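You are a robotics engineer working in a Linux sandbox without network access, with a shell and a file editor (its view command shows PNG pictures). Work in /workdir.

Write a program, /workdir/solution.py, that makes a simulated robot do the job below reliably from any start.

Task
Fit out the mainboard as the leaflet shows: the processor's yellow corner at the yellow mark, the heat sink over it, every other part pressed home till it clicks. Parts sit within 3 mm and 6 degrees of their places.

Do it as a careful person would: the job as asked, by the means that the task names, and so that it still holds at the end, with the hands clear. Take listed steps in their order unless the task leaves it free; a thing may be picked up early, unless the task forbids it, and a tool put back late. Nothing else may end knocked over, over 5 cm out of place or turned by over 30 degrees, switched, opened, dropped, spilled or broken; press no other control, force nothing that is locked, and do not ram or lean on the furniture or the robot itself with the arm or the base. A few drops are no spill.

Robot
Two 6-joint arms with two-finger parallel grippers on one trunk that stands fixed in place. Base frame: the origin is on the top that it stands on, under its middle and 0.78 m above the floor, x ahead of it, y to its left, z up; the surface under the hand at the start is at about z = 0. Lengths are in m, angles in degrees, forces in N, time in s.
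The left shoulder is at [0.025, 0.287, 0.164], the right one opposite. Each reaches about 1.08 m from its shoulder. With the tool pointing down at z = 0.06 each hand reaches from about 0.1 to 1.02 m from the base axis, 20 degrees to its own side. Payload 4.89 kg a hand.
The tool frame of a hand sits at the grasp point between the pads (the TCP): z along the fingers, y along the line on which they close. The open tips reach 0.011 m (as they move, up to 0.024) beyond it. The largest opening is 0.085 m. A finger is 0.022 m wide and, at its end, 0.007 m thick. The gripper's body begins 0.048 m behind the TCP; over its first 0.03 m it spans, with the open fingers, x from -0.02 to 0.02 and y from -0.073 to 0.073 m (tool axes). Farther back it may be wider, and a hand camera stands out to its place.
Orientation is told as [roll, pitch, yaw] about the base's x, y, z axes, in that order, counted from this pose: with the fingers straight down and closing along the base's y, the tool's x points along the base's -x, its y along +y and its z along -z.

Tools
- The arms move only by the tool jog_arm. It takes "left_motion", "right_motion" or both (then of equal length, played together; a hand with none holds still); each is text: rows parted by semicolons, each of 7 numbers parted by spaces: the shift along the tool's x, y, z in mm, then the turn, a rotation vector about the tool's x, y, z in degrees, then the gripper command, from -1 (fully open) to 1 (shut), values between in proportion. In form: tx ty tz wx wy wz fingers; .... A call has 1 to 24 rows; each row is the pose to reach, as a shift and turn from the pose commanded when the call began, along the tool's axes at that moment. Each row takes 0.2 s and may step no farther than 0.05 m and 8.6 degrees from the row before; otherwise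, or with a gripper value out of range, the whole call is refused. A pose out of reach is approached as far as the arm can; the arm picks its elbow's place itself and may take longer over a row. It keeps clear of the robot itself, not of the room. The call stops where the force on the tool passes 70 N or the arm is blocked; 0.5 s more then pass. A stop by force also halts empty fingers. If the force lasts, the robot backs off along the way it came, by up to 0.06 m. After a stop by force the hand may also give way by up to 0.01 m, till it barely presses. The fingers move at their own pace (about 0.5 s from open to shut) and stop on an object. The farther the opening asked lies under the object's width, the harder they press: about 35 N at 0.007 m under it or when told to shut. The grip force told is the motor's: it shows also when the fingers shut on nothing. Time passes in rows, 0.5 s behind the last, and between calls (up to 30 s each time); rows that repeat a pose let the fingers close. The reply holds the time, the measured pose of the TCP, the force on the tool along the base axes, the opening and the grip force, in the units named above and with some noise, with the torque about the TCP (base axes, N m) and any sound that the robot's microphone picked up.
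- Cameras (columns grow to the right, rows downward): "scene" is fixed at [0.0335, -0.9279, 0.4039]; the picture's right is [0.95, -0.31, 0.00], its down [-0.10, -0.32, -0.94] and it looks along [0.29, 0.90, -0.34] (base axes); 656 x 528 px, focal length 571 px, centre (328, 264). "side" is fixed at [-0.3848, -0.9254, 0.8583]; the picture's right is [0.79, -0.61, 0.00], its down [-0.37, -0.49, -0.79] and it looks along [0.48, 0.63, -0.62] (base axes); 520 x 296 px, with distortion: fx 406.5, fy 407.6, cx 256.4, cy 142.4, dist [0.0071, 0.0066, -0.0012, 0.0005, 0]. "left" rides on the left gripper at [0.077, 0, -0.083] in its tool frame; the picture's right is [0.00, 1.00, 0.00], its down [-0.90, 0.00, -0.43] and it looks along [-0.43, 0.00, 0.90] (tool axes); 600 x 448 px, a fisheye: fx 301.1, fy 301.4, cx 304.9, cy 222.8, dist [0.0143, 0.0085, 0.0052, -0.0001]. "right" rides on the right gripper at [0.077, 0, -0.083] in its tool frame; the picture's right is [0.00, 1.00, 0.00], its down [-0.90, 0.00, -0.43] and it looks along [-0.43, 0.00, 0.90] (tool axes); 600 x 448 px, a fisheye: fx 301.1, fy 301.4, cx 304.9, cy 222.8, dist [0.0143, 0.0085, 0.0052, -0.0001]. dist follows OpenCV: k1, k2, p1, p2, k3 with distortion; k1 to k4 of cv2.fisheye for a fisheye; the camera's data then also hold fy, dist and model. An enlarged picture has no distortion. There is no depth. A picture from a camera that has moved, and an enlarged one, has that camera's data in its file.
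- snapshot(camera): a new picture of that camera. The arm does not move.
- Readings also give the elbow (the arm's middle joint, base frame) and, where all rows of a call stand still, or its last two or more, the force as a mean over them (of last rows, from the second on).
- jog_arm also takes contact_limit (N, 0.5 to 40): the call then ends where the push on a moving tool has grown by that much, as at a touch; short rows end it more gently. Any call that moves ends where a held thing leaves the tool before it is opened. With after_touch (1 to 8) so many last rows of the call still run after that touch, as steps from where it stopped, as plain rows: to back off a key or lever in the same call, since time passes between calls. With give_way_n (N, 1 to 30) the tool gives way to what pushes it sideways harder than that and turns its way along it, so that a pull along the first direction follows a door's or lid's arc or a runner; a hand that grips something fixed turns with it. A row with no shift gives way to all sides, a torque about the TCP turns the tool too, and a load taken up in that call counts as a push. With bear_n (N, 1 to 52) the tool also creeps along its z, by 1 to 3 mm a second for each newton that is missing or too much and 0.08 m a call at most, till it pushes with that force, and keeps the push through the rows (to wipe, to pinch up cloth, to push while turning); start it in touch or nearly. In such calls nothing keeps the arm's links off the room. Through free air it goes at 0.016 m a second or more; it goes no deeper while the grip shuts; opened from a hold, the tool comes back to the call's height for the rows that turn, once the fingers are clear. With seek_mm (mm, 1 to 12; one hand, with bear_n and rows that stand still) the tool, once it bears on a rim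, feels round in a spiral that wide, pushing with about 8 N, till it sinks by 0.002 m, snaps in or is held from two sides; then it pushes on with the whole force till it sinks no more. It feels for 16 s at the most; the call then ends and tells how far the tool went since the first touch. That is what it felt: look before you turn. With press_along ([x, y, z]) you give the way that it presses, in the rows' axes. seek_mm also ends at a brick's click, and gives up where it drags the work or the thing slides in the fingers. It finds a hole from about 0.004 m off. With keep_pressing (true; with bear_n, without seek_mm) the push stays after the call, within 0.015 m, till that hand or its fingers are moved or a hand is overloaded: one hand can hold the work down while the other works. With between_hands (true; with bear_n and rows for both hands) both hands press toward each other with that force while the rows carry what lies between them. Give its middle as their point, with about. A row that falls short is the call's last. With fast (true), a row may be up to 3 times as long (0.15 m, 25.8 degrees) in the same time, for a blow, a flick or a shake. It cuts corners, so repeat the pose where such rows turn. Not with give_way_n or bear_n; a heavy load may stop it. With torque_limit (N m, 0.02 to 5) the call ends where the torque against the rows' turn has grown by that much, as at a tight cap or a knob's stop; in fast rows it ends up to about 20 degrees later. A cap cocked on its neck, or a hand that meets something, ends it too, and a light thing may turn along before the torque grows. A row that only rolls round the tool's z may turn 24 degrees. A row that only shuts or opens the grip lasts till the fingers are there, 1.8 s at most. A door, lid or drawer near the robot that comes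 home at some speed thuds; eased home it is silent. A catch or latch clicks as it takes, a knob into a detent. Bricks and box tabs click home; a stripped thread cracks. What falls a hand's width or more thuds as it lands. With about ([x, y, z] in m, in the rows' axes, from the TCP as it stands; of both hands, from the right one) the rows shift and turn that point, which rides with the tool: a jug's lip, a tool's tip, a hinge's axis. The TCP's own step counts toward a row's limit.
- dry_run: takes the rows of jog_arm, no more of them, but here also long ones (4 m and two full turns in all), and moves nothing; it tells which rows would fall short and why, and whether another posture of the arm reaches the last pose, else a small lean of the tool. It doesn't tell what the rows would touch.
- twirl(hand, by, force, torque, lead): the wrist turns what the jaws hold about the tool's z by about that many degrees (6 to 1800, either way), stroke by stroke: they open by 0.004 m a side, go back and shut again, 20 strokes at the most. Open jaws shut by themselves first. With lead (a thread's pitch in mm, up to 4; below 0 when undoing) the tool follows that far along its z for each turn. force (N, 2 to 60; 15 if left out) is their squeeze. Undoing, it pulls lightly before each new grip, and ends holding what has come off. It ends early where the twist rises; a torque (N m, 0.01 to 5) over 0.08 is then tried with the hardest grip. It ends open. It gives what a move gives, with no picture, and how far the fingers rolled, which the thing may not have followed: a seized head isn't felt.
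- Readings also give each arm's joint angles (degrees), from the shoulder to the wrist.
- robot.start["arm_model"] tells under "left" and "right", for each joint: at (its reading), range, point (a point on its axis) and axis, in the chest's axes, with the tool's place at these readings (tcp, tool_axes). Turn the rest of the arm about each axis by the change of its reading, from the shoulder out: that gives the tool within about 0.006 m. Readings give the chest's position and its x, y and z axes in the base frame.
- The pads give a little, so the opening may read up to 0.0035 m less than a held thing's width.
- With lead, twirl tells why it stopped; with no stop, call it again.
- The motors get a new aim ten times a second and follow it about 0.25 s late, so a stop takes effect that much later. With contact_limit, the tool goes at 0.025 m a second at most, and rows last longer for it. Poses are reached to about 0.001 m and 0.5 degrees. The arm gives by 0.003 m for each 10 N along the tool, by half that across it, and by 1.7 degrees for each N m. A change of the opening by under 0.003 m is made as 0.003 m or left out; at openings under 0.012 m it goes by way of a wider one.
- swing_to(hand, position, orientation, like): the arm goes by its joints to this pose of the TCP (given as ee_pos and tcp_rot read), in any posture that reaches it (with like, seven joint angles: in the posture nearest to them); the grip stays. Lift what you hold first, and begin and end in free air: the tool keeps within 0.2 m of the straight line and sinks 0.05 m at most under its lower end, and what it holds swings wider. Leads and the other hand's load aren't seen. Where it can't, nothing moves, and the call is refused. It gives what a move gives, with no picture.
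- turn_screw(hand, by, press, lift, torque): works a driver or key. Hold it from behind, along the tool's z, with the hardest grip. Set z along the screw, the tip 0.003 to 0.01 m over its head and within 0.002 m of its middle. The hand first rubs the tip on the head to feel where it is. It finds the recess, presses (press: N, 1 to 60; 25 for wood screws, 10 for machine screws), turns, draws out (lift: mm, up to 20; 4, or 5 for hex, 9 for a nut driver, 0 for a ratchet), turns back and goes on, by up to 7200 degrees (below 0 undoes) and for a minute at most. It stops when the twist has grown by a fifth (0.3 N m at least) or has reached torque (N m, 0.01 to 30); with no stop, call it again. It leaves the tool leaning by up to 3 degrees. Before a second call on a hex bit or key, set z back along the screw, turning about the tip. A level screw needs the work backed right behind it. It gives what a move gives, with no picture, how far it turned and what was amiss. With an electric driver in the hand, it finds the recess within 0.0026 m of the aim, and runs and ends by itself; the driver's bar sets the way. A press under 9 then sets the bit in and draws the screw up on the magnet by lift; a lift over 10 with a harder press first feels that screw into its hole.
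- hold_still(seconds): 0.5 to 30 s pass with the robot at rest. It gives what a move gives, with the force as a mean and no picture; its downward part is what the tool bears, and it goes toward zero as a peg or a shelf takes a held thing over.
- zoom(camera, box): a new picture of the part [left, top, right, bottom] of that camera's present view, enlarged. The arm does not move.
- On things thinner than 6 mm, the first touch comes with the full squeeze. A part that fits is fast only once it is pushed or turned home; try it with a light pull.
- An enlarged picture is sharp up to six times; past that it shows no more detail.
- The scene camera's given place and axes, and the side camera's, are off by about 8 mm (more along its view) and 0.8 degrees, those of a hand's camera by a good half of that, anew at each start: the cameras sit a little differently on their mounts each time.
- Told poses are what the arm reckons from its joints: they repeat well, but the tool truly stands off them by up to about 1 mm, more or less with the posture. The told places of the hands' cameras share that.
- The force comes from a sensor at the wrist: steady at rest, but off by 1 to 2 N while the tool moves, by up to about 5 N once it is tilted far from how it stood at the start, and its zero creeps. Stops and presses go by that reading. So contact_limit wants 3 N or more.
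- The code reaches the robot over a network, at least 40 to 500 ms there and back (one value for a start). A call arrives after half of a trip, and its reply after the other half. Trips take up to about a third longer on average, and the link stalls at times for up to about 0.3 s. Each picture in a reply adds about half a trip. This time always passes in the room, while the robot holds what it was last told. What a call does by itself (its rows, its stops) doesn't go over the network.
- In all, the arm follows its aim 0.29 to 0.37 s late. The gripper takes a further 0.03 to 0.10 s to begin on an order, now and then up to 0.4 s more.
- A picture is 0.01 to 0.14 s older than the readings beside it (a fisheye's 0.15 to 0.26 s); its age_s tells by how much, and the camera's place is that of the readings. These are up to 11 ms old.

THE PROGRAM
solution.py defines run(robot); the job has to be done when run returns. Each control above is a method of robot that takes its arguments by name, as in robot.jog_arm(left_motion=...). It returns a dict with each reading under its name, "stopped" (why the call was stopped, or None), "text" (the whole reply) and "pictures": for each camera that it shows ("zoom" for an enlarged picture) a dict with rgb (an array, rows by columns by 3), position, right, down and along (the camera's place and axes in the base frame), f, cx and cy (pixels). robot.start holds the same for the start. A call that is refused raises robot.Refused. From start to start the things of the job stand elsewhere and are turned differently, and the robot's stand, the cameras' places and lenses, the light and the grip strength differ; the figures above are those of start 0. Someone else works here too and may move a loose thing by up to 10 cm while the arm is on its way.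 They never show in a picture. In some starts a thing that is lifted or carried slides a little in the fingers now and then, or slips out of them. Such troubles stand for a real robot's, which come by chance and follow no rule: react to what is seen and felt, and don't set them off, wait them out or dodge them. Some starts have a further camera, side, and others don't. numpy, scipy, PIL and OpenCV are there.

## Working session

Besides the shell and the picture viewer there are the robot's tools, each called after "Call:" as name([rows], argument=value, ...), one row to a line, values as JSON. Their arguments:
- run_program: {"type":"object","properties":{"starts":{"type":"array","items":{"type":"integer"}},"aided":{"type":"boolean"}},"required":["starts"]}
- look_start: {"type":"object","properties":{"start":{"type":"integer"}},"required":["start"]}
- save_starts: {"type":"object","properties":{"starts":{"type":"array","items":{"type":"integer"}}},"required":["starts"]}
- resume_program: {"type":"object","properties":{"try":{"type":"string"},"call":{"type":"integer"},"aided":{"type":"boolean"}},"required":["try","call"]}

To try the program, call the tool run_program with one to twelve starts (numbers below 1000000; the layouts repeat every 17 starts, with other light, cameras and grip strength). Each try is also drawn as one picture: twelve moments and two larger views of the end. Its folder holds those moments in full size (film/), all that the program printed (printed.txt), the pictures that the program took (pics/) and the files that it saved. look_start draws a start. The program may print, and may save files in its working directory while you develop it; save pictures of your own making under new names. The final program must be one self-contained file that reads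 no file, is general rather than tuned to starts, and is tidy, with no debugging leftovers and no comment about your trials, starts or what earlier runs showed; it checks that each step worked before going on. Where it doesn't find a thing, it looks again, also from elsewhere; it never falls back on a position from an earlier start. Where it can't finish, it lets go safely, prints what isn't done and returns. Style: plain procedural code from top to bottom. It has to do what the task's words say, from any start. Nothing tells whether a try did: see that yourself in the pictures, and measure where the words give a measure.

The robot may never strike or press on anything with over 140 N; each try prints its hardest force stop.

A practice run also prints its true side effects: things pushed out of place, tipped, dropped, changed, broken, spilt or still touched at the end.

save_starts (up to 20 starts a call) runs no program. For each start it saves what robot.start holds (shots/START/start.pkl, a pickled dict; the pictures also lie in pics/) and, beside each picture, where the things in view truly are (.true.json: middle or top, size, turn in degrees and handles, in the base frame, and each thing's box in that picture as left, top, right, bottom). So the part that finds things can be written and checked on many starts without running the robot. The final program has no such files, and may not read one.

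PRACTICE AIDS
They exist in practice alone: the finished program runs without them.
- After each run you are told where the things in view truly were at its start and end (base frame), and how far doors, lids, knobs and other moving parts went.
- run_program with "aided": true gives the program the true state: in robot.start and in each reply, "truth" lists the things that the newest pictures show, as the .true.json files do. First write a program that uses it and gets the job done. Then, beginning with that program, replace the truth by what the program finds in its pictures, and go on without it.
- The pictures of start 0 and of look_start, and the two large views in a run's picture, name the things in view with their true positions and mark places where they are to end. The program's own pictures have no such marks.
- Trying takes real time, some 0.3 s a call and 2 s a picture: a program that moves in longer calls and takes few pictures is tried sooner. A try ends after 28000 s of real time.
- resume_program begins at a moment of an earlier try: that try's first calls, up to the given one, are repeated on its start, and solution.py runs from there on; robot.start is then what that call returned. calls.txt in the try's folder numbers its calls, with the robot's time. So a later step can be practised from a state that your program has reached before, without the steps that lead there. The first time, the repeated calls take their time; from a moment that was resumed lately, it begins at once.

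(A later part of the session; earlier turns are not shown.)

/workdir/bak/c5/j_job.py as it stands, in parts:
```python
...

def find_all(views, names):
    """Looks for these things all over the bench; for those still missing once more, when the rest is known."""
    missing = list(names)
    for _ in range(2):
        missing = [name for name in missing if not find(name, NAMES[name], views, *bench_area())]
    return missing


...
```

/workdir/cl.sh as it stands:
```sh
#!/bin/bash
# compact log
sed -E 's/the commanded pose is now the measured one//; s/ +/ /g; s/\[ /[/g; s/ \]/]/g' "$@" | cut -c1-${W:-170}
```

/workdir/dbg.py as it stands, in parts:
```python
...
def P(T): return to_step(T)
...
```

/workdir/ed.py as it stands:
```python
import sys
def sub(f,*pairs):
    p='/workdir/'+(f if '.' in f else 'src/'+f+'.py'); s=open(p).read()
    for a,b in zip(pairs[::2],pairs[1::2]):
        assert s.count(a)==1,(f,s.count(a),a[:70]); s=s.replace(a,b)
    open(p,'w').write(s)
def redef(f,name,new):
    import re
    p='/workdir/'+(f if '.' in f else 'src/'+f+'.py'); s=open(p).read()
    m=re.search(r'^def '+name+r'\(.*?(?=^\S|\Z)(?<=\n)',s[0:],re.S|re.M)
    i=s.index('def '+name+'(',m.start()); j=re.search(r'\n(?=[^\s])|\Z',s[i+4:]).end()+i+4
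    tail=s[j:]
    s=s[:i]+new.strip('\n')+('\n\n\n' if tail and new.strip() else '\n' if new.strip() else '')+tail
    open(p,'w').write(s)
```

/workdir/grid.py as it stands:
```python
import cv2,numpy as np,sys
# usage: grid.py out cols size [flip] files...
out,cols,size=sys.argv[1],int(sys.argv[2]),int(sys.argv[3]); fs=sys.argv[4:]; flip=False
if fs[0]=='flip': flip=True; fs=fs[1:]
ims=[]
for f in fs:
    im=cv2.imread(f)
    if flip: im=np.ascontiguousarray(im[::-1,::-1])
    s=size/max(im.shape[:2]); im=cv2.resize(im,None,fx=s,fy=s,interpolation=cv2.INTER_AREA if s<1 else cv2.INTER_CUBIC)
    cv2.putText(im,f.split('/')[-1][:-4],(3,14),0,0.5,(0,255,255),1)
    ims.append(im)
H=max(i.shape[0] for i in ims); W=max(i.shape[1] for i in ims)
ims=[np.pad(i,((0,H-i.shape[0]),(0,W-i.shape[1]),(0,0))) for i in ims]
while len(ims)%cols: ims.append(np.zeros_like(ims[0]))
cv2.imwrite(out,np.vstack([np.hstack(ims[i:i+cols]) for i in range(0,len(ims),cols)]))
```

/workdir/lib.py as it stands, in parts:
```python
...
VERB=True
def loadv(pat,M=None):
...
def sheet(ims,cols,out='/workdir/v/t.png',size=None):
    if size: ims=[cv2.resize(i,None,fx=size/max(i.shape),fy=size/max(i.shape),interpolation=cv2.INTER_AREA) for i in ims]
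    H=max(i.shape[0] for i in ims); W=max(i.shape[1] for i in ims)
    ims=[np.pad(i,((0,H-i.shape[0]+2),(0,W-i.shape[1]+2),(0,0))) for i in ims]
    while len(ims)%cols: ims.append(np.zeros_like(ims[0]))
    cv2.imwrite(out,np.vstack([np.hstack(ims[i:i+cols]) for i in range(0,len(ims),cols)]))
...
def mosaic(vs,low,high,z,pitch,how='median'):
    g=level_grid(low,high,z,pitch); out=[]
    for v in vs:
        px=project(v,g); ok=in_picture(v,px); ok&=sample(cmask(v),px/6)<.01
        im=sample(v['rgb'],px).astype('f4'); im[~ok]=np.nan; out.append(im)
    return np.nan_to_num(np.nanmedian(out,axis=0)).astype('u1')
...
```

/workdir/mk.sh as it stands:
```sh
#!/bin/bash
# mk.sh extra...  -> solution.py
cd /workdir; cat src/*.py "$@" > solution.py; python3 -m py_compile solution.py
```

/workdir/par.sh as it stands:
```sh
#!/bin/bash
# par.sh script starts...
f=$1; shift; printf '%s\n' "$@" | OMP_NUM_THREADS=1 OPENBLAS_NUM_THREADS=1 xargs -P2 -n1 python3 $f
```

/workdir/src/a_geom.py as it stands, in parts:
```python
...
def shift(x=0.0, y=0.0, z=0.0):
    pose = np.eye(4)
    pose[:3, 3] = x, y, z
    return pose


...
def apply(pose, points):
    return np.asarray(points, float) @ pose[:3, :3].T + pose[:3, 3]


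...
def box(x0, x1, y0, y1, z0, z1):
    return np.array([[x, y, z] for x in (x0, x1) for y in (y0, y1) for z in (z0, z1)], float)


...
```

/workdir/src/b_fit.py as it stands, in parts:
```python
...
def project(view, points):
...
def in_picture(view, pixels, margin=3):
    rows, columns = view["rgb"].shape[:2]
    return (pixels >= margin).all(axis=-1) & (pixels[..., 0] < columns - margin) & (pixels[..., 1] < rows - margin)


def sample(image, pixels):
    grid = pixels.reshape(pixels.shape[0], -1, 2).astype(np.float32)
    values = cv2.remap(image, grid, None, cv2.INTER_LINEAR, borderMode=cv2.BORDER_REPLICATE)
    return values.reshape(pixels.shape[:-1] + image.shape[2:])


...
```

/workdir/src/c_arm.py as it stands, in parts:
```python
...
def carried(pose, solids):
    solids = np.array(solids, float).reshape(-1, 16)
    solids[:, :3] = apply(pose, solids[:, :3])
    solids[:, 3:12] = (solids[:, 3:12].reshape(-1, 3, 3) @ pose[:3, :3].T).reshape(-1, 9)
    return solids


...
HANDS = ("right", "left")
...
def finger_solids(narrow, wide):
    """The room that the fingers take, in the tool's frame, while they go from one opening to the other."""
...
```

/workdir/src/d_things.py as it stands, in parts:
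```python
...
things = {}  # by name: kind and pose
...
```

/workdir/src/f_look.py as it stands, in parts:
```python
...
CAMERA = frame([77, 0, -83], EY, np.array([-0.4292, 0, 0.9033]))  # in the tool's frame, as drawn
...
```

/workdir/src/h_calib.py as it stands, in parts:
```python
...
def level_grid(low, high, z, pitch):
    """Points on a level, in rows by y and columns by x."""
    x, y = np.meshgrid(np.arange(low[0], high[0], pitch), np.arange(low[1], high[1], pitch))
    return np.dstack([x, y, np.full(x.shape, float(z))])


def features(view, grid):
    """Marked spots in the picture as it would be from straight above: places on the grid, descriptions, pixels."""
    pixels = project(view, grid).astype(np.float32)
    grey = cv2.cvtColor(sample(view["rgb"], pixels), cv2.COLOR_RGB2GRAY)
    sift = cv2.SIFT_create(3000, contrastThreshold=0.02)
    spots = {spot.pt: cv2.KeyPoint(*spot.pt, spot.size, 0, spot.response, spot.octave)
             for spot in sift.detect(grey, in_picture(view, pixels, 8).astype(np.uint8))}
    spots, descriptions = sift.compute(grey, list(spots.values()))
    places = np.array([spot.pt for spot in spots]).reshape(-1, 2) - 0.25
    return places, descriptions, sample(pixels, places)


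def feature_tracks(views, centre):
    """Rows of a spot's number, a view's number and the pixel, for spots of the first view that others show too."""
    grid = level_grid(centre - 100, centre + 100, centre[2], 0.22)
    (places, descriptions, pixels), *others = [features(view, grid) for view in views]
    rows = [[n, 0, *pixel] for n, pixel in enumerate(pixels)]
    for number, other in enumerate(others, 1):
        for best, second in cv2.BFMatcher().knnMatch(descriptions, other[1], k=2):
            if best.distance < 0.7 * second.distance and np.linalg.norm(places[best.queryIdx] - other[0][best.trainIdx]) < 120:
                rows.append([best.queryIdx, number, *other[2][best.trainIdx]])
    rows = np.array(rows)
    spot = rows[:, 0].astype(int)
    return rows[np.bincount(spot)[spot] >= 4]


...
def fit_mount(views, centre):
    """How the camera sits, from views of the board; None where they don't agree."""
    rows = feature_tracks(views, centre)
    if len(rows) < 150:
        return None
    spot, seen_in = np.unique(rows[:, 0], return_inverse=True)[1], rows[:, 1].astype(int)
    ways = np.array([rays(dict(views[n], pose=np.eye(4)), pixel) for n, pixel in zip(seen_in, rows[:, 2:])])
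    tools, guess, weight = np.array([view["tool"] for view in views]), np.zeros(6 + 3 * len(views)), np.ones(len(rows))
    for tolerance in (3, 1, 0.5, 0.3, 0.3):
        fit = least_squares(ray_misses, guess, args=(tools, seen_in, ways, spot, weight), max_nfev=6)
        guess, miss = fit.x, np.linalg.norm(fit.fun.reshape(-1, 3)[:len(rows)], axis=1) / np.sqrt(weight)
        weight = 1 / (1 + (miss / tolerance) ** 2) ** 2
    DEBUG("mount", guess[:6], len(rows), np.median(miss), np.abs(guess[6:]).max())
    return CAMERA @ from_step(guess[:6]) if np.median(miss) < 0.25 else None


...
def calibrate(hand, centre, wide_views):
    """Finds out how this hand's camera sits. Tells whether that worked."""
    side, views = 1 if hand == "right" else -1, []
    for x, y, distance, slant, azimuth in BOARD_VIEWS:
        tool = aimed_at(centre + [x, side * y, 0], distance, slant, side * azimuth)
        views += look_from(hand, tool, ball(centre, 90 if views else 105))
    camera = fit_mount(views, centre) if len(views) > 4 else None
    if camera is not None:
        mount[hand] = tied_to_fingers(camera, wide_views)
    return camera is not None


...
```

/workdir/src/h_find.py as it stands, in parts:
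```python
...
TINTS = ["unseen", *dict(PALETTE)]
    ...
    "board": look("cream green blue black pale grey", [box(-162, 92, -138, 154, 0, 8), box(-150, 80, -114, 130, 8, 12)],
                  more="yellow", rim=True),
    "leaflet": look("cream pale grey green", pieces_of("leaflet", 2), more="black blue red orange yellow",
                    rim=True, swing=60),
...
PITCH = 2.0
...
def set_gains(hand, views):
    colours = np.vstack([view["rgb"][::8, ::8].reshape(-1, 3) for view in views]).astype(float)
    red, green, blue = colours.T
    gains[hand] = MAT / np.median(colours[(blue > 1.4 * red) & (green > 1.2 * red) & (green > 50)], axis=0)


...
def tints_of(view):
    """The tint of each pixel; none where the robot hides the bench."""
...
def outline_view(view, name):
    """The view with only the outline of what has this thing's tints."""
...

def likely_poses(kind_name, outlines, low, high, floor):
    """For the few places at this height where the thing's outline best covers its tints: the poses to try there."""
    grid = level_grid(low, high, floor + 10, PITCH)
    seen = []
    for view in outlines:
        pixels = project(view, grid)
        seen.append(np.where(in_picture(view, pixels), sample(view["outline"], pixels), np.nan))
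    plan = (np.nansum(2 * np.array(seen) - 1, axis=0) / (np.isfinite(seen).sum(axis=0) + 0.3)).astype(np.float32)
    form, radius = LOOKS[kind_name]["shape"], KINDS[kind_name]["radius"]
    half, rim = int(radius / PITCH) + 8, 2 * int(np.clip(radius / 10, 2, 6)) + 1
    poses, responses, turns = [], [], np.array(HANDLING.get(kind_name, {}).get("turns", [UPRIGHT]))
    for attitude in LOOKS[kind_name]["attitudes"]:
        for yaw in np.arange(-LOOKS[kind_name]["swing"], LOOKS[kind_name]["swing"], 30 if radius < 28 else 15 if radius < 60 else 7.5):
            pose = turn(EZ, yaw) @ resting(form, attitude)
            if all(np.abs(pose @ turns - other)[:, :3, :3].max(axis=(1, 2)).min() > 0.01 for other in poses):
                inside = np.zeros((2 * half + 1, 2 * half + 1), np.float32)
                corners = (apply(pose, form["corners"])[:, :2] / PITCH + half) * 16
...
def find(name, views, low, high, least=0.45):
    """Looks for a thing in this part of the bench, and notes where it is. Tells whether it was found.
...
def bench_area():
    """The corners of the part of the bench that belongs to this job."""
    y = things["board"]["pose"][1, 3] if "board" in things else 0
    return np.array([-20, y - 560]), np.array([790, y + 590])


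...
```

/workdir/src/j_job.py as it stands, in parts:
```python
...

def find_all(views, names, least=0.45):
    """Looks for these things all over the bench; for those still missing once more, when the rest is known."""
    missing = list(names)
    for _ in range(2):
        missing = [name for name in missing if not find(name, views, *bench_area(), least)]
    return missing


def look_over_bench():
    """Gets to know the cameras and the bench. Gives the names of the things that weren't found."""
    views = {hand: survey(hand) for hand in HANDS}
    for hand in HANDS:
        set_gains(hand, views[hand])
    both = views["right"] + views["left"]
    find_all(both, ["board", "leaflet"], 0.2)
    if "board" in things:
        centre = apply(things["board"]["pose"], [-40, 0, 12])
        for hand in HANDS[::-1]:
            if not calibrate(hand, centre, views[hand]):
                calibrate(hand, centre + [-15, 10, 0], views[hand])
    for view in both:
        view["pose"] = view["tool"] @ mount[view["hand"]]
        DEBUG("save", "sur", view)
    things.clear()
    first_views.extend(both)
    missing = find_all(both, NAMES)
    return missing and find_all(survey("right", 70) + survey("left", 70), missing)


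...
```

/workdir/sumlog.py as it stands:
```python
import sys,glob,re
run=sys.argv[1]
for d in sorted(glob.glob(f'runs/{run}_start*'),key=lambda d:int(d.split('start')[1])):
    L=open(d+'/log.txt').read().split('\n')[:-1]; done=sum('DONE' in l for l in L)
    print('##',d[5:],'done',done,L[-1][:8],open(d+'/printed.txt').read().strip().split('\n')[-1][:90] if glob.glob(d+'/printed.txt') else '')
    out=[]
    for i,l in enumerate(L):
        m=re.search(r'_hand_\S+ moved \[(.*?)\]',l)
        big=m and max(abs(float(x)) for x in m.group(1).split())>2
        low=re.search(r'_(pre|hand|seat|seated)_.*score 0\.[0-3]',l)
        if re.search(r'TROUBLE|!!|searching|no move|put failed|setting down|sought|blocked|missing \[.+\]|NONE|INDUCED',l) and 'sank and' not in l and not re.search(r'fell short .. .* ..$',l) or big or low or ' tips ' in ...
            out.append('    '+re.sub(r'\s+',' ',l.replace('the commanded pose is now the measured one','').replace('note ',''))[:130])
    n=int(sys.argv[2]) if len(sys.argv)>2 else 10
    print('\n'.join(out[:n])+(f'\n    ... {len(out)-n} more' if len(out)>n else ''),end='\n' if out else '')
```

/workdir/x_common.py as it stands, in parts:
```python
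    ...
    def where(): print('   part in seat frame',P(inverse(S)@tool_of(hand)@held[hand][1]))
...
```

```bash
cd /workdir && cat t8.py; cat > q9.py <<'E'
exec(open('lib.py').read()); VERB=False
s=sys.argv[1]
vs=loadv(f'runs/023_start{s}/*_sur.pkl',dict(left=CAMERA,right=CAMERA)); print(len(vs))
for h in HANDS: set_gains(h,[v for v in vs if v['hand']==h])
print(gains)
DEBUG=lambda tag,*a: print(a[0],[(round(float(s),2),P(p)[[0,1,5]].round(0)) for s,p in sorted(a[1],key=lambda e:-e[0])[:4]]) if tag=='find' else 0
find('board',vs,*bench_area(),0.2)
for v in vs: v['covers']=np.vstack([v['arms'],carried(v['tool'],finger_solids(v['opening'],v['opening']))])
m=mosaic(vs,(-20,-600),(900,600),10,2)[:,:,::-1].copy()
things.clear(); things['board']=dict(kind='board',pose=shift(z=-1000))
ol=[outline_view(v,'board') for v in vs]; g=level_grid((-20,-600),(900,600),10,2)
seen=[np.where(in_picture(v,project(v,g)),sample(v['outline'],project(v,g)),np.nan) for v in ol]
pl=(np.nan_to_num(np.nanmean(seen,axis=0),nan=.5)*255).astype('u1')
sheet([m,cv2.cvtColor(pl,cv2.COLOR_GRAY2BGR)],2,out=f'v/t{s}.png')
E
./par.sh q9.py 13 14 2>&1 | grep -v Warn; python3 -c "
import cv2,numpy as np
cv2.imwrite('v/t.png',np.hstack([cv2.imread('v/t13.png'),cv2.imread('v/t14.png')]))"
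```

```text
exec(open('lib.py').read())
import warnings; warnings.simplefilter('ignore')
def DEBUG(tag,*a):
    if tag=='find': LAST[:]=sorted([round(t[0],2) for t in a[1]],reverse=True)
LAST=[]
TN={'red memory stick':'memory stick','processor fan':'fan','video adapter':'blue card','network adapter':'yellow card'}
def draw(vs,s):
    m=mosaic(vs,(0,-620),(780,600),8,1.0); m=np.ascontiguousarray(m[:,:,::-1])
    top=dict(pose=frame([390,-10,1e5],EX,-EZ),f=1e5,centre=np.array([400,400.]),rgb=np.zeros((800,800,3)),covers=[])
    for n,t in things.items():
        sh=KINDS[t['kind']]['shape']; p=apply(t['pose'],sh['points'])
        if t['kind']=='leaflet': p=p[p[:,2]<5]
        for q in p[::2]: cv2.circle(m,(int(q[0]*16),int((q[1]+620)*16)),6,(255,0,255),-1,cv2.LINE_AA,4)
    cv2.imwrite(f'v/find{s}.png',m[::-1])
for s in map(int,sys.argv[1:]):
    vs=load_survey(s); things.clear(); t0=time.time(); T=truth(s); out=[]
    if os.environ.get('ONLY'):
        things.update({n:t for n,t in pickle.load(open(f'runs/013_start{s}/things.pk','rb')).items() if not re.search(os.environ['ONLY'],n)})
    for h in HANDS: set_gains(h,[v for v in vs if v['hand']==h])
    for name,k in list(NAMES.items())*2:
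        if name in things: continue
        t=time.time(); find(name,vs,*bench_area()); sc=LAST[0]; e=''
        if name in things:
            c=middle_of(name); d=[np.linalg.norm(np.array(u['centre'])*1000-c) for u in T if TN.get(u['name'],u['name'])==k]
            e='/%.0f'%min(d) if d else ''
            if d and min(d)>3.5: e+='!!'
        else: e='/NONE!!'
        if 'stick' in name and name in things and os.environ.get('ONLY'): e+=' %.0f'%abs(P(things[name]['pose'])[5])
        if '!!' in e or sc<.6 or os.environ.get('ONLY'): out.append(f"{name.replace('heat sink','').replace('memory ','').replace('push ','')[:7]} {sc:.2f}{e}")
    print(s,'%.0fs'%(time.time()-t0),'; '.join(out)); pickle.dump(things,open(f'runs/013_start{s}/things.pk','wb')); os.environ.get('ONLY') or draw(load_survey(s),s)
  pl=(np.nan_to_num(np.nanmean(seen,axis=0),nan=.5)*255).astype('u1')
22
{'left': array([1.23, 1.27, 1.23]), 'right': array([1.31, 1.35, 1.29])}
board [(0.43, array([ 671.,  152., -169.])), (0.43, array([ 671.,  152., -169.])), (0.43, array([ 671.,  152., -169.])), (0.43, array([743., 149.,  11.]))]
  pl=(np.nan_to_num(np.nanmean(seen,axis=0),nan=.5)*255).astype('u1')
22
{'left': array([1.31, 1.29, 1.19]), 'right': array([1.48, 1.41, 1.29])}
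board [(0.45, array([719., -80.,  87.])), (0.44, array([719., -80.,  87.])), (0.43, array([397., -51.,  -0.])), (0.43, array([ 699., -149.,  -93.]))]
```

View /workdir/v/t.png

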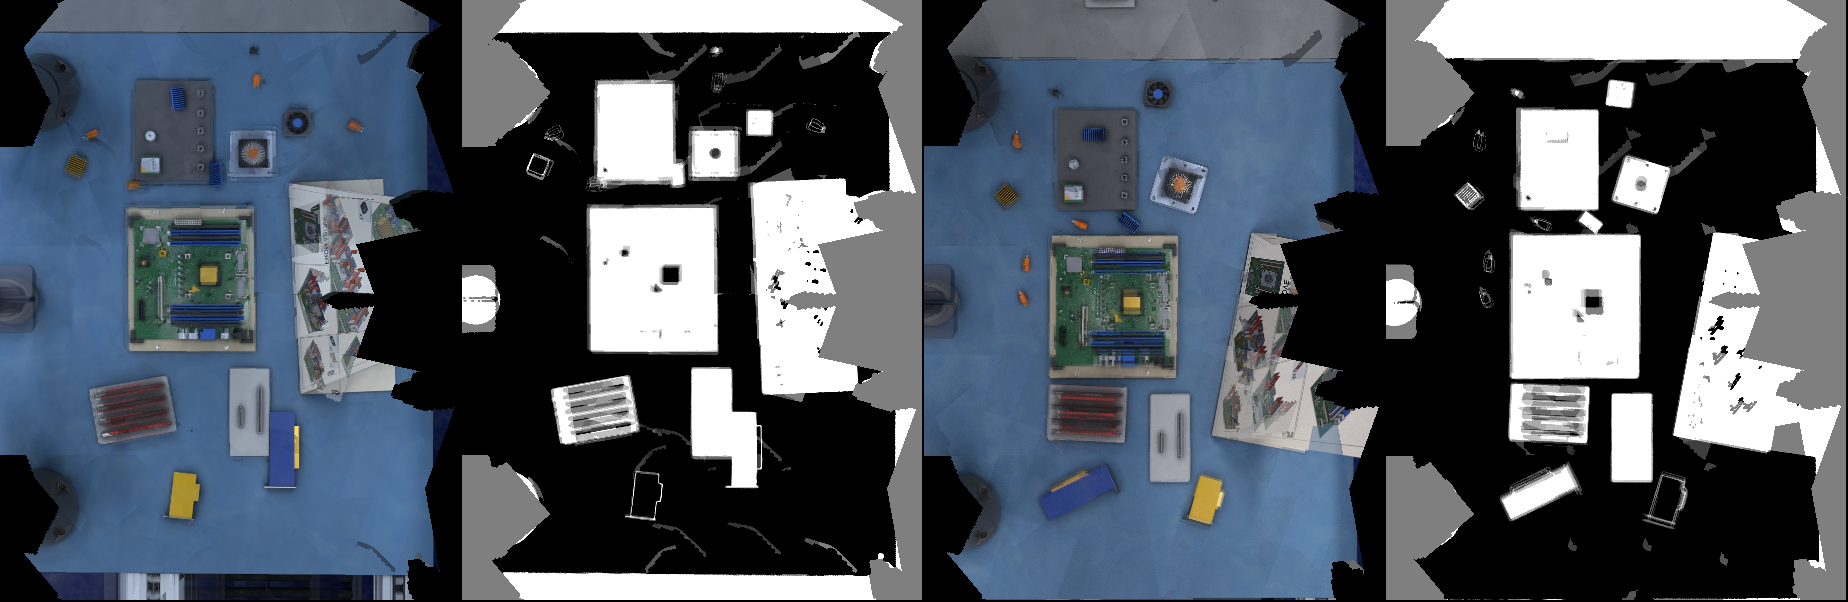

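```bash
cd /workdir && python3 - <<'E'
from ed import *
sub('h_find','''                  more="yellow", rim=True),
    "leaflet"''','''                  more="yellow", rim=True, marks=[(box(-150, 80, -114, 130, 11, 12), "green")]),
    "leaflet"''','''def likely_poses(kind_name, outlines, low, high, floor):
    """For the few places at this height where the thing's outline best covers its tints: the poses to try there."""
    grid = level_grid(low, high, floor + 10, PITCH)
    seen = []
    for view in outlines:
        pixels = project(view, grid)
        seen.append(np.where(in_picture(view, pixels), sample(view["outline"], pixels), np.nan))
    plan = (np.nansum(2 * np.array(seen) - 1, axis=0) / (np.isfinite(seen).sum(axis=0) + 0.3)).astype(np.float32)
''','''def from_above(outlines, grid):
    """For each point of a level grid, from -1 to 1: how far these views agree that it is inside their outlines."""
    seen = []
    for view in outlines:
        pixels = project(view, grid)
        seen.append(np.where(in_picture(view, pixels), sample(view["outline"], pixels), np.nan))
    return (np.nansum(2 * np.array(seen) - 1, axis=0) / (np.isfinite(seen).sum(axis=0) + 0.3)).astype(np.float32)


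def board_middle(views):
    """Roughly where the board is, by its green; None if there is too little of that."""
    grid = level_grid(*bench_area(), 12, 5)
    green = [dict(view, outline=np.where(tints_of(view), tints_of(view) == TINTS.index("green"), np.float32("nan")))
             for view in views]
    share = cv2.blur(np.maximum(from_above(green, grid), 0), (49, 49), borderType=cv2.BORDER_CONSTANT)
    DEBUG("note", "green", share.max())
    return grid[share > 0.9 * share.max()].mean(axis=0) if share.max() > 0.15 else None


def likely_poses(kind_name, outlines, low, high, floor):
    """For the few places at this height where the thing's outline best covers its tints: the poses to try there."""
    grid = level_grid(low, high, floor + 10, PITCH)
    plan = from_above(outlines, grid)
''')
sub('j_job','''    find_all(both, ["board", "leaflet"], 0.2)
    if "board" in things:
        centre = apply(things["board"]["pose"], [-40, 0, 12])
        for hand in HANDS[::-1]:
            if not calibrate(hand, centre, views[hand]):
                calibrate(hand, centre + [-15, 10, 0], views[hand])
''','''    centre = board_middle(both)
    for hand in [] if centre is None else HANDS[::-1]:
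        if not calibrate(hand, centre, views[hand]):
            calibrate(hand, centre + [-15, 10, 0], views[hand])
''','''    things.clear()
''','','''def find_all(views, names, least=0.45):''','''def find_all(views, names):''','''*bench_area(), least)]''','''*bench_area())]''')
sub('h_calib','''    spots, descriptions = sift.compute(grey, list(spots.values()))
''','''    if len(spots) < 50:
        return None
    spots, descriptions = sift.compute(grey, list(spots.values()))
''','''def feature_tracks(views, centre):
    """Rows of a spot's number, a view's number and the pixel, for spots of the first view that others show too."""
    grid = level_grid(centre - 100, centre + 100, centre[2], 0.22)
    (places, descriptions, pixels), *others = [features(view, grid) for view in views]
''','''def feature_tracks(views):
    """Rows of a spot's number, a view's number and the pixel, for spots of the first view that others show too."""
    (places, descriptions, pixels), *others = [view["features"] for view in views]
''','''    rows = feature_tracks(views, centre)
''','''    grid = level_grid(centre - 100, centre + 100, centre[2], 0.22)
    views = [dict(view, features=found) for view in views if (found := features(view, grid))]
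    rows = feature_tracks(views) if len(views) > 4 else []
''','''    camera = fit_mount(views, centre) if len(views) > 4 else None''','''    camera = fit_mount(views, centre)''',
'''as it would be from straight above: places on the grid, descriptions, pixels."""''','''as it would be from straight above: places on the grid, descriptions, pixels; or None."""''')
E
cat > q9.py <<'E'
exec(open('lib.py').read()); VERB=False
for s in sys.argv[1:]:
    vs=loadv(f'runs/023_start{s}/*_sur.pkl' if int(s)>11 else f'runs/013_start{s}/sur_*.pkl',dict(left=CAMERA,right=CAMERA)); things.clear()
    for h in HANDS: set_gains(h,[v for v in vs if v['hand']==h])
    def DEBUG(tag,*a): print(s,*(a if tag=='note' else [(round(float(s),2),P(p)[[0,1,5]].round(0)) for s,p in sorted(a[1],key=lambda e:-e[0])[:1]]),end=' ')
    print(board_middle(vs),end=' '); find('board',vs,*bench_area(),.2); print()
E
./par.sh q9.py 0 1 2 3 4 5 6 7 8 9 10 11 13 14 2>&1
```

```text
1 green 0.29981384 [342.77  11.46  12.  ] 1 (0.71, array([394.,  -2.,  -0.])) 
0 green 0.32166877 [350.     5.36  12.  ] 0 (0.72, array([394.,  -1.,  -0.])) 
3 green 0.25712937 [342.97 -36.22  12.  ] 3 (0.68, array([388., -46.,  -0.])) 
2 green 0.27340478 [346.75   9.25  12.  ] 2 (0.65, array([396.,  -3.,   0.])) 
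5 green 0.2991687 [343.52 -93.38  12.  ] 5 (0.73, array([ 394., -100.,    0.])) 
4 green 0.28432712 [344.97  15.26  12.  ] 4 (0.62, array([395.,   1.,  -0.])) 
6 green 0.3102548 [308.6  -47.06  12.  ] 6 (0.6, array([345., -53.,  -0.])) 
7 green 0.32430923 [345.13  13.31  12.  ] 7 (0.74, array([396.,  -2.,  -0.])) 
8 green 0.3262578 [308.88  15.46  12.  ] 8 (0.67, array([345.,   4.,  -0.])) 
9 green 0.30691528 [342.86  18.68  12.  ] 9 (0.7, array([393.,   3.,   1.])) 
11 green 0.2641912 [347.48   8.7   12.  ] 11 (0.64, array([392.,  -2.,  -0.])) 
10 green 0.2854498 [340.94   8.71  12.  ] 10 (0.67, array([396.,  -5.,  -0.])) 
13 green 0.29944545 [347.57 -28.31  12.  ] 13 (0.61, array([397., -51.,  -0.])) 
14 green 0.26344994 [341.34  16.47  12.  ] 14 (0.58, array([392.,   8.,   0.])) 
```

```bash
cd /workdir && sed -i 's/if share.max() > 0.15 else None/if share.max() > 0.08 else None/' src/h_find.py && ./mk.sh dbg.py && python3 sumlog.py 023 30 | head -40; grep "note slid" runs/023_start5/log.txt | ./cl.sh | awk '{ $1=$1; print}' | cut -d' ' -f1,4- | grep -E "[ \[-][1-9][0-9]*\.[0-9]* .*\]" | head -20
```

```text
## 023_start5 done 18 [1865] n All parts are fitted.
    [155] 016_hand_regulator1 moved [ 0. -2.5 -0.6 -5.5 0. 0.1] score 0.73 TRUE- [-0.3 0.5 -1.2] tilt 3 before TRUE- [-0.3 -2. -1.9] t
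    [589] !! jog left stopped in row 8 (left hand): the held thing left the tool; [] [304. -13. 140.] []
    [589] put failed stopped in row 8 (left hand): the held thing left the tool; 
    [589] TROUBLE memory stick 2 stopped in row 8 (left hand): the held thing left the tool; 
    [589] searching memory stick 2 0
    [688] == PLAN memory stick 3 NONE cpu 78
    [780] !! jog right stopped in row 1 (right hand): the held thing left the tool; [] [216. 51. 42.] []
    [790] no move memory stick 2
    [812] == PLAN memory stick 4 NONE cpu 116
    [819] == PLAN memory stick 3 NONE cpu 118
    [971] setting down rack [242.71 110.68 8.15]
    [974] 091_seat_rack moved [-0.1 0.1 -0.1 -0. -0. 0. ] score 0.35
    [1275] 125_hand_pin2 moved [ 0.2 0.1 0. -0.2 0.2 0. ] score 0.34 TRUE- [ 1.4 1.6 -0.5] tilt 0 before TRUE- [ 1.6 1.8 -0.5] tilt 0
    [1597] !! jog right stopped in row 5 (right hand): the held thing left the tool; [] [ 548. -377. 100.] []
    [1597] put failed stopped in row 5 (right hand): the held thing left the tool; 
    [1597] TROUBLE fan stopped in row 5 (right hand): the held thing left the tool; 
    [1597] searching fan 0
    [1753] 180_hand_yellowcard moved [-2.1 0.3 -0.3 0.3 3.4 -0.3] score 0.63
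    [1753] 181_seat_board moved [-0.5 -0. 0. -0. 0. -0.1] score 0.30
    [1775] tips [259.4 -27.8 89.9] F [0.7 0.2 1. ] w 24.8 
    [1826] 187_hand_bluecard moved [-2.2 -0.5 -2.3 -0.8 0.2 -0.4] score 0.34
    [1850] tips [299.7 -53.1 94.7] F [ 1.3 -0.3 1.1] w 24.8 
## 023_start12 done 0 [64] fin ValueError: cannot reshape array of size 0 into shape (0,newaxis,2)
## 023_start13 done 0 [202] no Not done: processor, regulator heat sink, regulator heat sink, chipset heat sink, beeper, 
    [202] missing ['board', 'round heat sink', 'push pin 2', 'push pin 3', 'push pin 4']
## 023_start14 done 0 [347] no Not done: processor, regulator heat sink, regulator heat sink, chipset heat sink, beeper, 
    [347] missing ['board']
[102] [0.1 0. 1. -0.1 -0. 0.] 0.72 3202
[155] [0.4 -0. 2.6 -0. 5.7 -0.] 0.64 2766
[1753] [-0.7 0. -0.1 -0.3 2.6 -0.2] 0.64 324
[1826] [-2.8 0. 2.7 -0.5 -0.3 0.6] 0.39 125
```

Call:
run_program(starts=[12,13,14,15], aided=true)

```text
start 12: the program ran to its end; ended at 1851 s after 1314 calls; force stops 0; side effects: none; picture: runs/024_start12/film.png
truly, at the start (base frame, m): processor middle [0.23, -0.222, 0.017], turned -90.0 degrees; round heat sink middle [0.434, -0.216, 0.018], turned 90.0 degrees; chipset heat sink middle [0.389, -0.464, 0.009], turned -78.0 degrees; regulator heat sink middle [0.292, -0.203, 0.015], turned -120.0 degrees; regulator heat sink middle [0.374, -0.3, 0.011], turned 152.0 degrees; coin cell middle [0.23, -0.28, 0.017], turned -90.0 degrees; beeper middle [0.316, -0.304, 0.015], turned -106.0 degrees; red memory stick middle [0.184, 0.302, 0.026], turned -88.0 degrees; red memory stick middle [0.185, 0.275, 0.026], turned -88.0 degrees; red memory stick middle [0.186, 0.248, 0.026], turned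 -88.0 degrees; red memory stick middle [0.186, 0.221, 0.026], turned -88.0 degrees; push pin middle [0.379, -0.357, 0.007], turned -85.0 degrees; push pin middle [0.111, 0.005, 0.007], turned -171.0 degrees; push pin middle [0.158, -0.14, 0.007], turned -76.0 degrees; push pin middle [0.322, -0.243, 0.015], turned -60.0 degrees; processor fan middle [0.545, -0.336, 0.008], turned -140.0 degrees
truly, at the end (base frame, m): processor middle [0.345, 0.0, 0.019], turned -90.0 degrees; round heat sink middle [0.346, 0.0, 0.039], turned 90.0 degrees; chipset heat sink middle [0.23, -0.08, 0.023], turned -90.0 degrees; regulator heat sink middle [0.41, 0.026, 0.026], turned -90.0 degrees; regulator heat sink middle [0.41, -0.026, 0.026], turned 90.0 degrees; coin cell middle [0.216, -0.026, 0.019], turned -77.0 degrees; beeper middle [0.254, -0.046, 0.022], turned 141.0 degrees; red memory stick middle [0.34, 0.088, 0.032], turned -90.0 degrees; red memory stick middle [0.34, 0.065, 0.032], turned -90.0 degrees; red memory stick middle [0.34, -0.066, 0.032], turned -90.0 degrees; red memory stick middle [0.34, -0.088, 0.032], turned -90.0 degrees; push pin middle [0.385, 0.04, 0.032], turned -15.0 degrees; push pin middle [0.305, 0.04, 0.032], turned 64.0 degrees; push pin middle [0.385, -0.04, 0.032], turned -22.0 degrees; push pin middle [0.305, -0.04, 0.032], turned 90.0 degrees; processor fan middle [0.346, 0.0, 0.059], turned -90.0 degrees
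Not done: blue card

start 13: the program ran to its end; ended at 1361 s after 1048 calls; force stops 0; side effects: none; picture: runs/024_start13/film.png
truly, at the start (base frame, m): processor middle [0.28, -0.272, 0.017], turned -90.0 degrees; round heat sink middle [0.485, -0.295, 0.018], turned -90.0 degrees; chipset heat sink middle [0.132, -0.272, 0.009], turned -67.0 degrees; regulator heat sink middle [0.409, -0.253, 0.013], turned -95.0 degrees; regulator heat sink middle [0.335, -0.406, 0.015], turned 84.0 degrees; coin cell middle [0.28, -0.33, 0.017], turned -90.0 degrees; beeper middle [0.486, -0.501, 0.007], turned 143.0 degrees; red memory stick middle [0.249, 0.262, 0.026], turned -100.0 degrees; red memory stick middle [0.244, 0.236, 0.026], turned -100.0 degrees; red memory stick middle [0.24, 0.209, 0.026], turned -100.0 degrees; red memory stick middle [0.235, 0.182, 0.026], turned -100.0 degrees; push pin middle [0.492, -0.437, 0.007], turned 101.0 degrees; push pin middle [0.251, -0.234, 0.007], turned -92.0 degrees; push pin middle [0.694, -0.347, 0.007], turned 26.0 degrees; push pin middle [0.159, -0.333, 0.007], turned 157.0 degrees; processor fan middle [0.574, -0.355, 0.008], turned 1.0 degrees
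truly, at the end (base frame, m): processor middle [0.395, -0.05, 0.019], turned -90.0 degrees; round heat sink middle [0.395, -0.05, 0.039], turned -90.0 degrees; chipset heat sink middle [0.28, -0.13, 0.023], turned -90.0 degrees; regulator heat sink middle [0.46, -0.076, 0.026], turned -90.0 degrees; regulator heat sink middle [0.46, -0.024, 0.026], turned -90.0 degrees; coin cell middle [0.266, -0.076, 0.019], turned -93.0 degrees; beeper middle [0.304, -0.096, 0.022], turned -14.0 degrees; red memory stick middle [0.39, -0.138, 0.032], turned -90.0 degrees; red memory stick middle [0.39, 0.015, 0.032], turned -90.0 degrees; red memory stick middle [0.39, 0.038, 0.032], turned -90.0 degrees; red memory stick middle [0.39, -0.115, 0.032], turned -90.0 degrees; push pin middle [0.435, -0.09, 0.032], turned 64.0 degrees; push pin middle [0.355, -0.09, 0.032], turned 105.0 degrees; push pin middle [0.435, -0.01, 0.032], turned -21.0 degrees; push pin middle [0.355, -0.01, 0.032], turned -167.0 degrees; processor fan middle [0.395, -0.05, 0.059], turned 0.0 degrees
All parts are fitted.

start 14: the program ran to its end; ended at 1556 s after 1058 calls; force stops 0; side effects: none; picture: runs/024_start14/film.png
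truly, at the start (base frame, m): processor middle [0.28, -0.222, 0.017], turned -90.0 degrees; round heat sink middle [0.49, -0.24, 0.018], turned -73.0 degrees; chipset heat sink middle [0.147, -0.216, 0.009], turned 48.0 degrees; regulator heat sink middle [0.388, -0.164, 0.007], turned -142.0 degrees; regulator heat sink middle [0.321, -0.34, 0.015], turned -179.0 degrees; coin cell middle [0.28, -0.28, 0.017], turned -90.0 degrees; beeper middle [0.243, -0.423, 0.007], turned -148.0 degrees; red memory stick middle [0.308, 0.266, 0.026], turned -87.0 degrees; red memory stick middle [0.309, 0.239, 0.026], turned -87.0 degrees; red memory stick middle [0.31, 0.212, 0.026], turned -87.0 degrees; red memory stick middle [0.311, 0.185, 0.026], turned -87.0 degrees; push pin middle [0.179, -0.011, 0.007], turned -115.0 degrees; push pin middle [0.169, -0.329, 0.007], turned -83.0 degrees; push pin middle [0.186, -0.083, 0.007], turned -82.0 degrees; push pin middle [0.289, -0.162, 0.007], turned -157.0 degrees; processor fan middle [0.446, -0.421, 0.008], turned -173.0 degrees
truly, at the end (base frame, m): processor middle [0.395, 0.0, 0.019], turned -90.0 degrees; round heat sink middle [0.396, 0.0, 0.039], turned -90.0 degrees; chipset heat sink middle [0.28, -0.08, 0.023], turned 90.0 degrees; regulator heat sink middle [0.46, 0.026, 0.026], turned -90.0 degrees; regulator heat sink middle [0.46, -0.026, 0.026], turned -90.0 degrees; coin cell middle [0.266, -0.026, 0.019], turned -83.0 degrees; beeper middle [0.304, -0.046, 0.022], turned 136.0 degrees; red memory stick middle [0.39, -0.088, 0.032], turned -90.0 degrees; red memory stick middle [0.39, 0.088, 0.032], turned -90.0 degrees; red memory stick middle [0.39, 0.066, 0.032], turned -90.0 degrees; red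 memory stick middle [0.39, -0.066, 0.032], turned -90.0 degrees; push pin middle [0.435, -0.04, 0.032], turned 4.0 degrees; push pin middle [0.355, 0.04, 0.032], turned -5.0 degrees; push pin middle [0.355, -0.04, 0.032], turned -71.0 degrees; push pin middle [0.435, 0.04, 0.032], turned 122.0 degrees; processor fan middle [0.396, 0.0, 0.059], turned -90.0 degrees
All parts are fitted.

start 15: the program ran to its end; ended at 1721 s after 1038 calls; force stops 0; side effects: none; picture: runs/024_start15/film.png
truly, at the start (base frame, m): processor middle [0.28, -0.222, 0.017], turned -90.0 degrees; round heat sink middle [0.561, -0.25, 0.018], turned -87.0 degrees; chipset heat sink middle [0.21, -0.405, 0.009], turned -2.0 degrees; regulator heat sink middle [0.331, -0.25, 0.02], turned -90.0 degrees; regulator heat sink middle [0.329, -0.426, 0.007], turned 44.0 degrees; coin cell middle [0.28, -0.28, 0.017], turned -90.0 degrees; beeper middle [0.452, -0.471, 0.007], turned -114.0 degrees; red memory stick middle [0.275, 0.272, 0.026], turned -82.0 degrees; red memory stick middle [0.279, 0.245, 0.026], turned -82.0 degrees; red memory stick middle [0.283, 0.218, 0.026], turned -82.0 degrees; red memory stick middle [0.286, 0.192, 0.026], turned -82.0 degrees; push pin middle [0.171, -0.244, 0.007], turned 34.0 degrees; push pin middle [0.434, -0.355, 0.007], turned -169.0 degrees; push pin middle [0.345, -0.167, 0.007], turned 95.0 degrees; push pin middle [0.452, -0.142, 0.014], turned -85.0 degrees; processor fan middle [0.568, -0.385, 0.008], turned -143.0 degrees
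truly, at the end (base frame, m): processor middle [0.396, 0.0, 0.019], turned -90.0 degrees; round heat sink middle [0.395, 0.0, 0.039], turned -90.0 degrees; chipset heat sink middle [0.28, -0.08, 0.023], turned 90.0 degrees; regulator heat sink middle [0.46, 0.026, 0.026], turned -90.0 degrees; regulator heat sink middle [0.46, -0.026, 0.026], turned -90.0 degrees; coin cell middle [0.266, -0.026, 0.019], turned -72.0 degrees; beeper middle [0.304, -0.046, 0.022], turned -47.0 degrees; red memory stick middle [0.39, -0.066, 0.032], turned -90.0 degrees; red memory stick middle [0.39, -0.088, 0.032], turned -90.0 degrees; red memory stick middle [0.39, 0.088, 0.032], turned -90.0 degrees; red memory stick middle [0.39, 0.065, 0.032], turned -90.0 degrees; push pin middle [0.355, 0.04, 0.032], turned -156.0 degrees; push pin middle [0.435, 0.04, 0.032], turned 180.0 degrees; push pin middle [0.355, -0.04, 0.032], turned -88.0 degrees; push pin middle [0.435, -0.04, 0.032], turned 88.0 degrees; processor fan middle [0.395, 0.0, 0.059], turned -90.0 degrees
All parts are fitted.
```

```bash
cd /workdir; python3 sumlog.py 024 22
```

```text
## 024_start12 done 17 [1844] d Not done: blue card
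    [273] 032_hand_regulator1 moved [ 0. 0.7 -0. 2.9 -0. -0. ] score 0.79 TRUE- [ 0.1 0.3 -0.9] tilt 3 before TRUE- [ 0.1 1. -0.9] til
    [452] no move beeper
    [496] searching beeper 0
    [512] searching beeper 1
    [530] no move beeper
    [564] searching beeper 0
    [599] blocked [ 340.6 -317.9 37.6] F [ 0.4 0.7 -1.6] w 18.8 touch 
    [601] TROUBLE beeper something in the way
    [770] 098_hand_stick1 moved [-2.9 0.1 -8.7 -0. 1.8 0.1] score 0.49 TRUE- [ 1.5 -0.5 -4.1] tilt 2 before TRUE- [ -1.4 -0.4 -12.8] t
    [876] TROUBLE memory stick 3 fell short
    [1053] no move push pin 1
    [1090] searching push pin 1 0
    [1280] 155_seat_tray moved [-0.6 -0.2 -0. -0. 0. -0. ] score 0.37
    [1551] 194_seat_board moved [ 0.4 0.2 -0.1 0. -0. 0.1] score 0.36
    [1569] tips [210.7 72.2 90.4] F [-0.1 -0.1 -0.1] w 24.9 
    [1619] 200_hand_bluecard moved [-4.1 0. -7.8 0. 8.4 -0.4] score 0.43
    [1632] 202_seated_bluecard moved [-0.2 0.3 2.3 0.8 0. -0.8] score 0.20
    [1644] no move blue card
    [1661] no move blue card
    [1678] no move blue card
    [1694] no move blue card
    [1709] no move blue card
    ... 9 more
## 024_start13 done 18 [1356] n All parts are fitted.
    [338] !! jog right fell short [] [160. -10. 41.] ['right hand out of reach, approached as far as the arm can: row 3 (row 3: the ar
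    [339] !! jog right fell short [] [160. -10. 41.] ['right hand out of reach, approached as far as the arm can: row 1 (row 1: the ar
    [1263] 172_seat_board moved [-0.5 -0.3 0.1 -0. 0. -0.1] score 0.27
    [1279] tips [260. 21.6 90.4] F [-0.1 -0.3 0.1] w 24.8 
    [1327] 178_hand_bluecard moved [-1.2 0.4 -1.2 0.5 0. -0.8] score 0.38
    [1327] 179_seat_board moved [-0.2 0.1 0. -0. 0. -0. ] score 0.38
    [1344] tips [299.4 -3.6 94.7] F [-0.3 -0.4 0.7] w 24.8 
## 024_start14 done 18 [1550] n All parts are fitted.
    [671] tips [390.5 -66. 77.9] F [-0.2 0.2 1.2] w 0.0 touch 
    [691] 079_seated_stick1 moved [-0.2 -0.4 -3.3 0.5 2. -0.2] score 0.31 TRUE- [1.1 2.2 2.6] tilt 7
    [695] tips [391.3 -65.8 78.1] F [0.1 0.5 0.9] w 0.0 touch 
    [715] 080_seated_stick1 moved [-0.4 -0.1 0.3 -0.1 0.1 0. ] score 0.38 TRUE- [1.5 2.3 3.3] tilt 7
    [866] 103_seat_rack moved [-0.1 0.2 -0.1 -0. -0. -0. ] score 0.36
    [1448] 172_seat_board moved [-0.4 -0.4 0.1 -0. 0. -0.1] score 0.34
    [1468] tips [260.8 71.5 90.5] F [1.4 0.4 0.4] w 25.1 
    [1518] 179_seat_board moved [-0.7 -0.1 0.1 -0. 0. -0.1] score 0.39
    [1537] tips [299.9 46.9 94.3] F [0.7 0.7 0.1] w 25.1 
## 024_start15 done 18 [1715] n All parts are fitted.
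    [1092] 119_seat_tray moved [ 0. 0.2 0. -0. 0. 0. ] score 0.36
    [1596] tips [259.9 71.3 90. ] F [ 1. 1.1 -0.8] w 24.8 
    [1683] 179_hand_bluecard moved [-2. 0.8 -2.1 1.2 1.4 -0.5] score 0.47
    [1704] tips [299.6 46.4 95.3] F [ 1.7 0.7 -0.1] w 25.2 
```

```bash
cd /workdir && awk -F'[][]' '$2>1585 && $2<1700' runs/024_start12/log.txt | ./cl.sh; echo; awk -F'[][]' '$2>440 && $2<620' runs/024_start12/log.txt | ./cl.sh; cd runs/024_start12; python3 ../../grid.py ../../v/t.png 4 400 $(ls 198_pre*.jpg 200_*.jpg 201*.jpg 202*.jpg 203_*.jpg 204*.jpg| head -8)
```

```text
[1588] 197_close_bluecard 2 [1.03, 1.03, 1.03] at [427.5 319.2 10.7] up [-0.96 -0.17 0.22] x [0.22 -0.01 0.97]
[1588] == PLAN blue card right (1, 50, 0) cost 4.29 to board [-95. 47. 14. 0. 0. 0.] cpu 241
[1606] 198_pre_bluecard moved [0.2 -0.4 0.2 0.1 -0.2 -0.3] score 0.61
[1610] down [378.2 384.3 33.9] F [0.6 -0.4 0.7] w 12.5 
[1611] shut [378.3 384.4 33.9] F [0.8 -0.2 0.9] w 2.0 
[1613] lifted [378.5 384.9 58.1] F [0.5 -0.1 -0.8] w 2.0 
[1613] note load 1.3
[1619] note slid [-6.8 0. 4.3 -0.1 8.4 0.1] 0.44 216
[1619] 200_hand_bluecard moved [-4.1 0. -7.8 0. 8.4 -0.4] score 0.43
[1619] 201_seat_board moved [-0.3 -0.2 0.1 -0. 0. -0.] score 0.43
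[1623] touch [251.1 126.4 98.3] F [0.3 0.3 -2.8] w 2.0 [0.4 -0.1 -2.1 -0. 0.1 0.2]
[1624] open [251. 126.4 98.3] F [0.2 0.4 -1.6] w 11.9 
[1632] 202_seated_bluecard moved [-0.2 0.3 2.3 0.8 0. -0.8] score 0.20
[1632] note offset [0.08 0.62 0.12 0.71 0.14 -0.62]
[1637] 203_close_bluecard 2 [0.95, 0.65, 0.46] at [228.8 55.9 38.5] up [-0.8 -0.01 0.6] x [0.6 -0.03 0.8]
[1644] 204_close_bluecard 2 [0.94, 0.93, 0.61] at [228.6 55.8 38.2] up [-0.8 -0.01 0.6] x [0.6 -0.03 0.8]
[1644] note no move blue card
[1653] drag [228.3 55.7 83.8] F [-0.5 0.1 0.] w 0.0 
[1654] dragged [231.3 60.4 80.] F [-0.2 -0.5 -0.4] w 0.0 
[1661] 205_close_bluecard 2 [0.92, 0.63, 0.42] at [229.5 56. 36.9] up [-0.8 0. 0.6] x [0.6 -0.02 0.8]
[1661] note no move blue card
[1669] drag [229.1 55.9 81.5] F [-0.1 0. -0.2] w 0.0 
[1671] dragged [230.8 60.4 76.8] F [-0.4 -0.4 -0.5] w 0.0 
[1678] 206_close_bluecard 2 [0.82, 0.44, 0.33] at [229.1 55.8 37.3] up [-0.8 -0.01 0.6] x [0.6 -0.03 0.8]
[1678] note no move blue card
[1687] drag [229.4 55.4 83.2] F [0.3 0.2 -0.7] w 0.0 
[1688] dragged [230.3 60.3 78.6] F [0.3 -0.2 -0.5] w 0.0 
[1694] 207_close_bluecard 2 [0.88, 0.64, 0.4] at [229.5 55.7 35.4] up [-0.81 0. 0.59] x [0.59 -0.03 0.81]
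[1694] note no move blue card

[446] 054_seated_chipset moved [-0.1 -0. 0.3 -0.1 -0. -0.1] score 0.85 TRUE- [-0.3 -0.3 0.] tilt 0
[446] note offset [0.14 0.06 0.15 0.17 -0.28 0.16]
[446] note DONE chipset heat sink
[452] 055_close_beeper 2 [0.78, 0.73, 0.46] at [316. -304. 15.] up [0.97 -0.24 0.] x [0. -0. -1.] TRUE- [-0. -0. -0.] tilt 90
[452] note no move beeper
[463] drag [316. -304.1 45.2] F [-0.4 0.2 0.8] w 0.0 touch 
[466] dragged [287.4 -296. 39.3] F [-0.1 -0.3 -1.] w 0.0 
[472] find beeper [0.5, 0.48, 0.43]
[472] 056_close_beeper 2 [0.5, 0.48, 0.43] at [317.6 -303.8 15.] up [-0.21 -0.98 0.] x [0. -0. -1.] TRUE- [-1.6 -1.2 -0.] tilt 90
[477] 057_close_beeper 2 [0.87, 0.4, 0.39] at [316.7 -304.2 15.] up [0.91 -0.41 0.] x [0. -0. -1.] TRUE- [-0.7 -0.8 0.] tilt 90
[484] 058_close_tray 2 [0.92, 0.92, 0.9] at [275.5 -289.5 8.6] up [0. 0. 1.] x [1. -0. -0.]
[490] 059_close_beeper 2 [0.56, 0.49, 0.49] at [316.7 -303.9 15.] up [0.08 -1. -0.] x [0. 0. -1.] TRUE- [-0.7 -1.1 0.] tilt 90
[496] find beeper [0.45, 0.42, 0.39]
[496] 060_close_beeper 2 [0.45, 0.42, 0.39] at [316.7 -303.9 15.] up [0.08 -1. -0.] x [0. -0. 1.] TRUE- [-0.7 -1.1 0.] tilt 90
[496] note searching beeper 0
[512] find beeper [0.2, 0.16, 0.16]
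[512] note searching beeper 1
[522] 065_close_beeper 3 [0.67, 0.67, 0.6] at [316.4 -303.9 15.] up [0.92 -0.39 -0.] x [-0. -0. -1.] TRUE- [-0.4 -1.1 0.] tilt 90
[530] 066_close_beeper 2 [0.82, 0.8, 0.14] at [316.5 -304.2 14.9] up [0.91 -0.41 0.] x [-0. -0.01 -1.] TRUE- [-0.5 -0.8 0.1] tilt 90
[530] note no move beeper
[541] drag [317.2 -304.1 45.3] F [-0.5 0.2 0.5] w 0.0 touch 
[543] dragged [291.6 -304.1 40.3] F [0.4 -0.2 -0.7] w 0.0 
[551] find beeper [0.36, 0.33, 0.33]
[551] 067_close_beeper 2 [0.36, 0.33, 0.33] at [291.5 -304.2 14.9] up [0.91 -0.41 0.] x [-0. 0. 1.] TRUE- [23.5 -3.8 0.1] tilt 90
[557] 068_close_tray 2 [0.9, 0.88, 0.88] at [275.3 -289.3 8.6] up [0. -0. 1.] x [1. -0. -0.]
[564] find beeper [0.44, 0.4, 0.4]
[564] 069_close_beeper 2 [0.44, 0.4, 0.4] at [291.3 -304.1 14.9] up [0.91 -0.41 0.] x [-0. 0. 1.] TRUE- [23.7 -3.9 0.1] tilt 90
[564] note searching beeper 0
[576] find beeper [0.51, 0.43, 0.43]
[576] 074_close_beeper 4 [0.51, 0.43, 0.43] at [315.4 -307.2 15.] up [0.92 -0.38 -0.] x [-0. -0. -1.] TRUE- [-0.4 -0.8 0.] tilt 90
[586] 075_close_beeper 2 [0.71, 0.7, 0.27] at [315.4 -307.6 14.7] up [0.93 -0.36 0.02] x [0.01 -0.02 -1.] TRUE- [-0.4 -0.4 0.3] tilt 90
[586] == PLAN beeper right (1, 30, 1) cost 2.90 to tray [100. -144. 15. 0. 0. 45.] cpu 133
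[595] 076_pre_beeper moved [0.3 -0.2 -0.1 0. 0. -0.2] score 0.79 TRUE- [-0.7 -0.2 0.4] tilt 90
[599] blocked [340.6 -317.9 37.6] F [0.4 0.7 -1.6] w 18.8 touch 
[601] note TROUBLE beeper something in the way
[606] 077_close_beeper 2 [0.69, 0.45, 0.38] at [315.9 -307.9 14.9] up [0.93 -0.37 0.01] x [-0.01 0. 1.] TRUE- [0.1 -0.1 0.1] tilt 90
[606] == PLAN beeper right (1, -30, 0) cost 2.90 to tray [100. -144. 15. -0. -0. -135.] cpu 139
[617] 078_pre_beeper moved [-0. -0.2 0. 0. 0. -0.1] score 0.80 TRUE- [0.1 0.1 0.1] tilt 90
```

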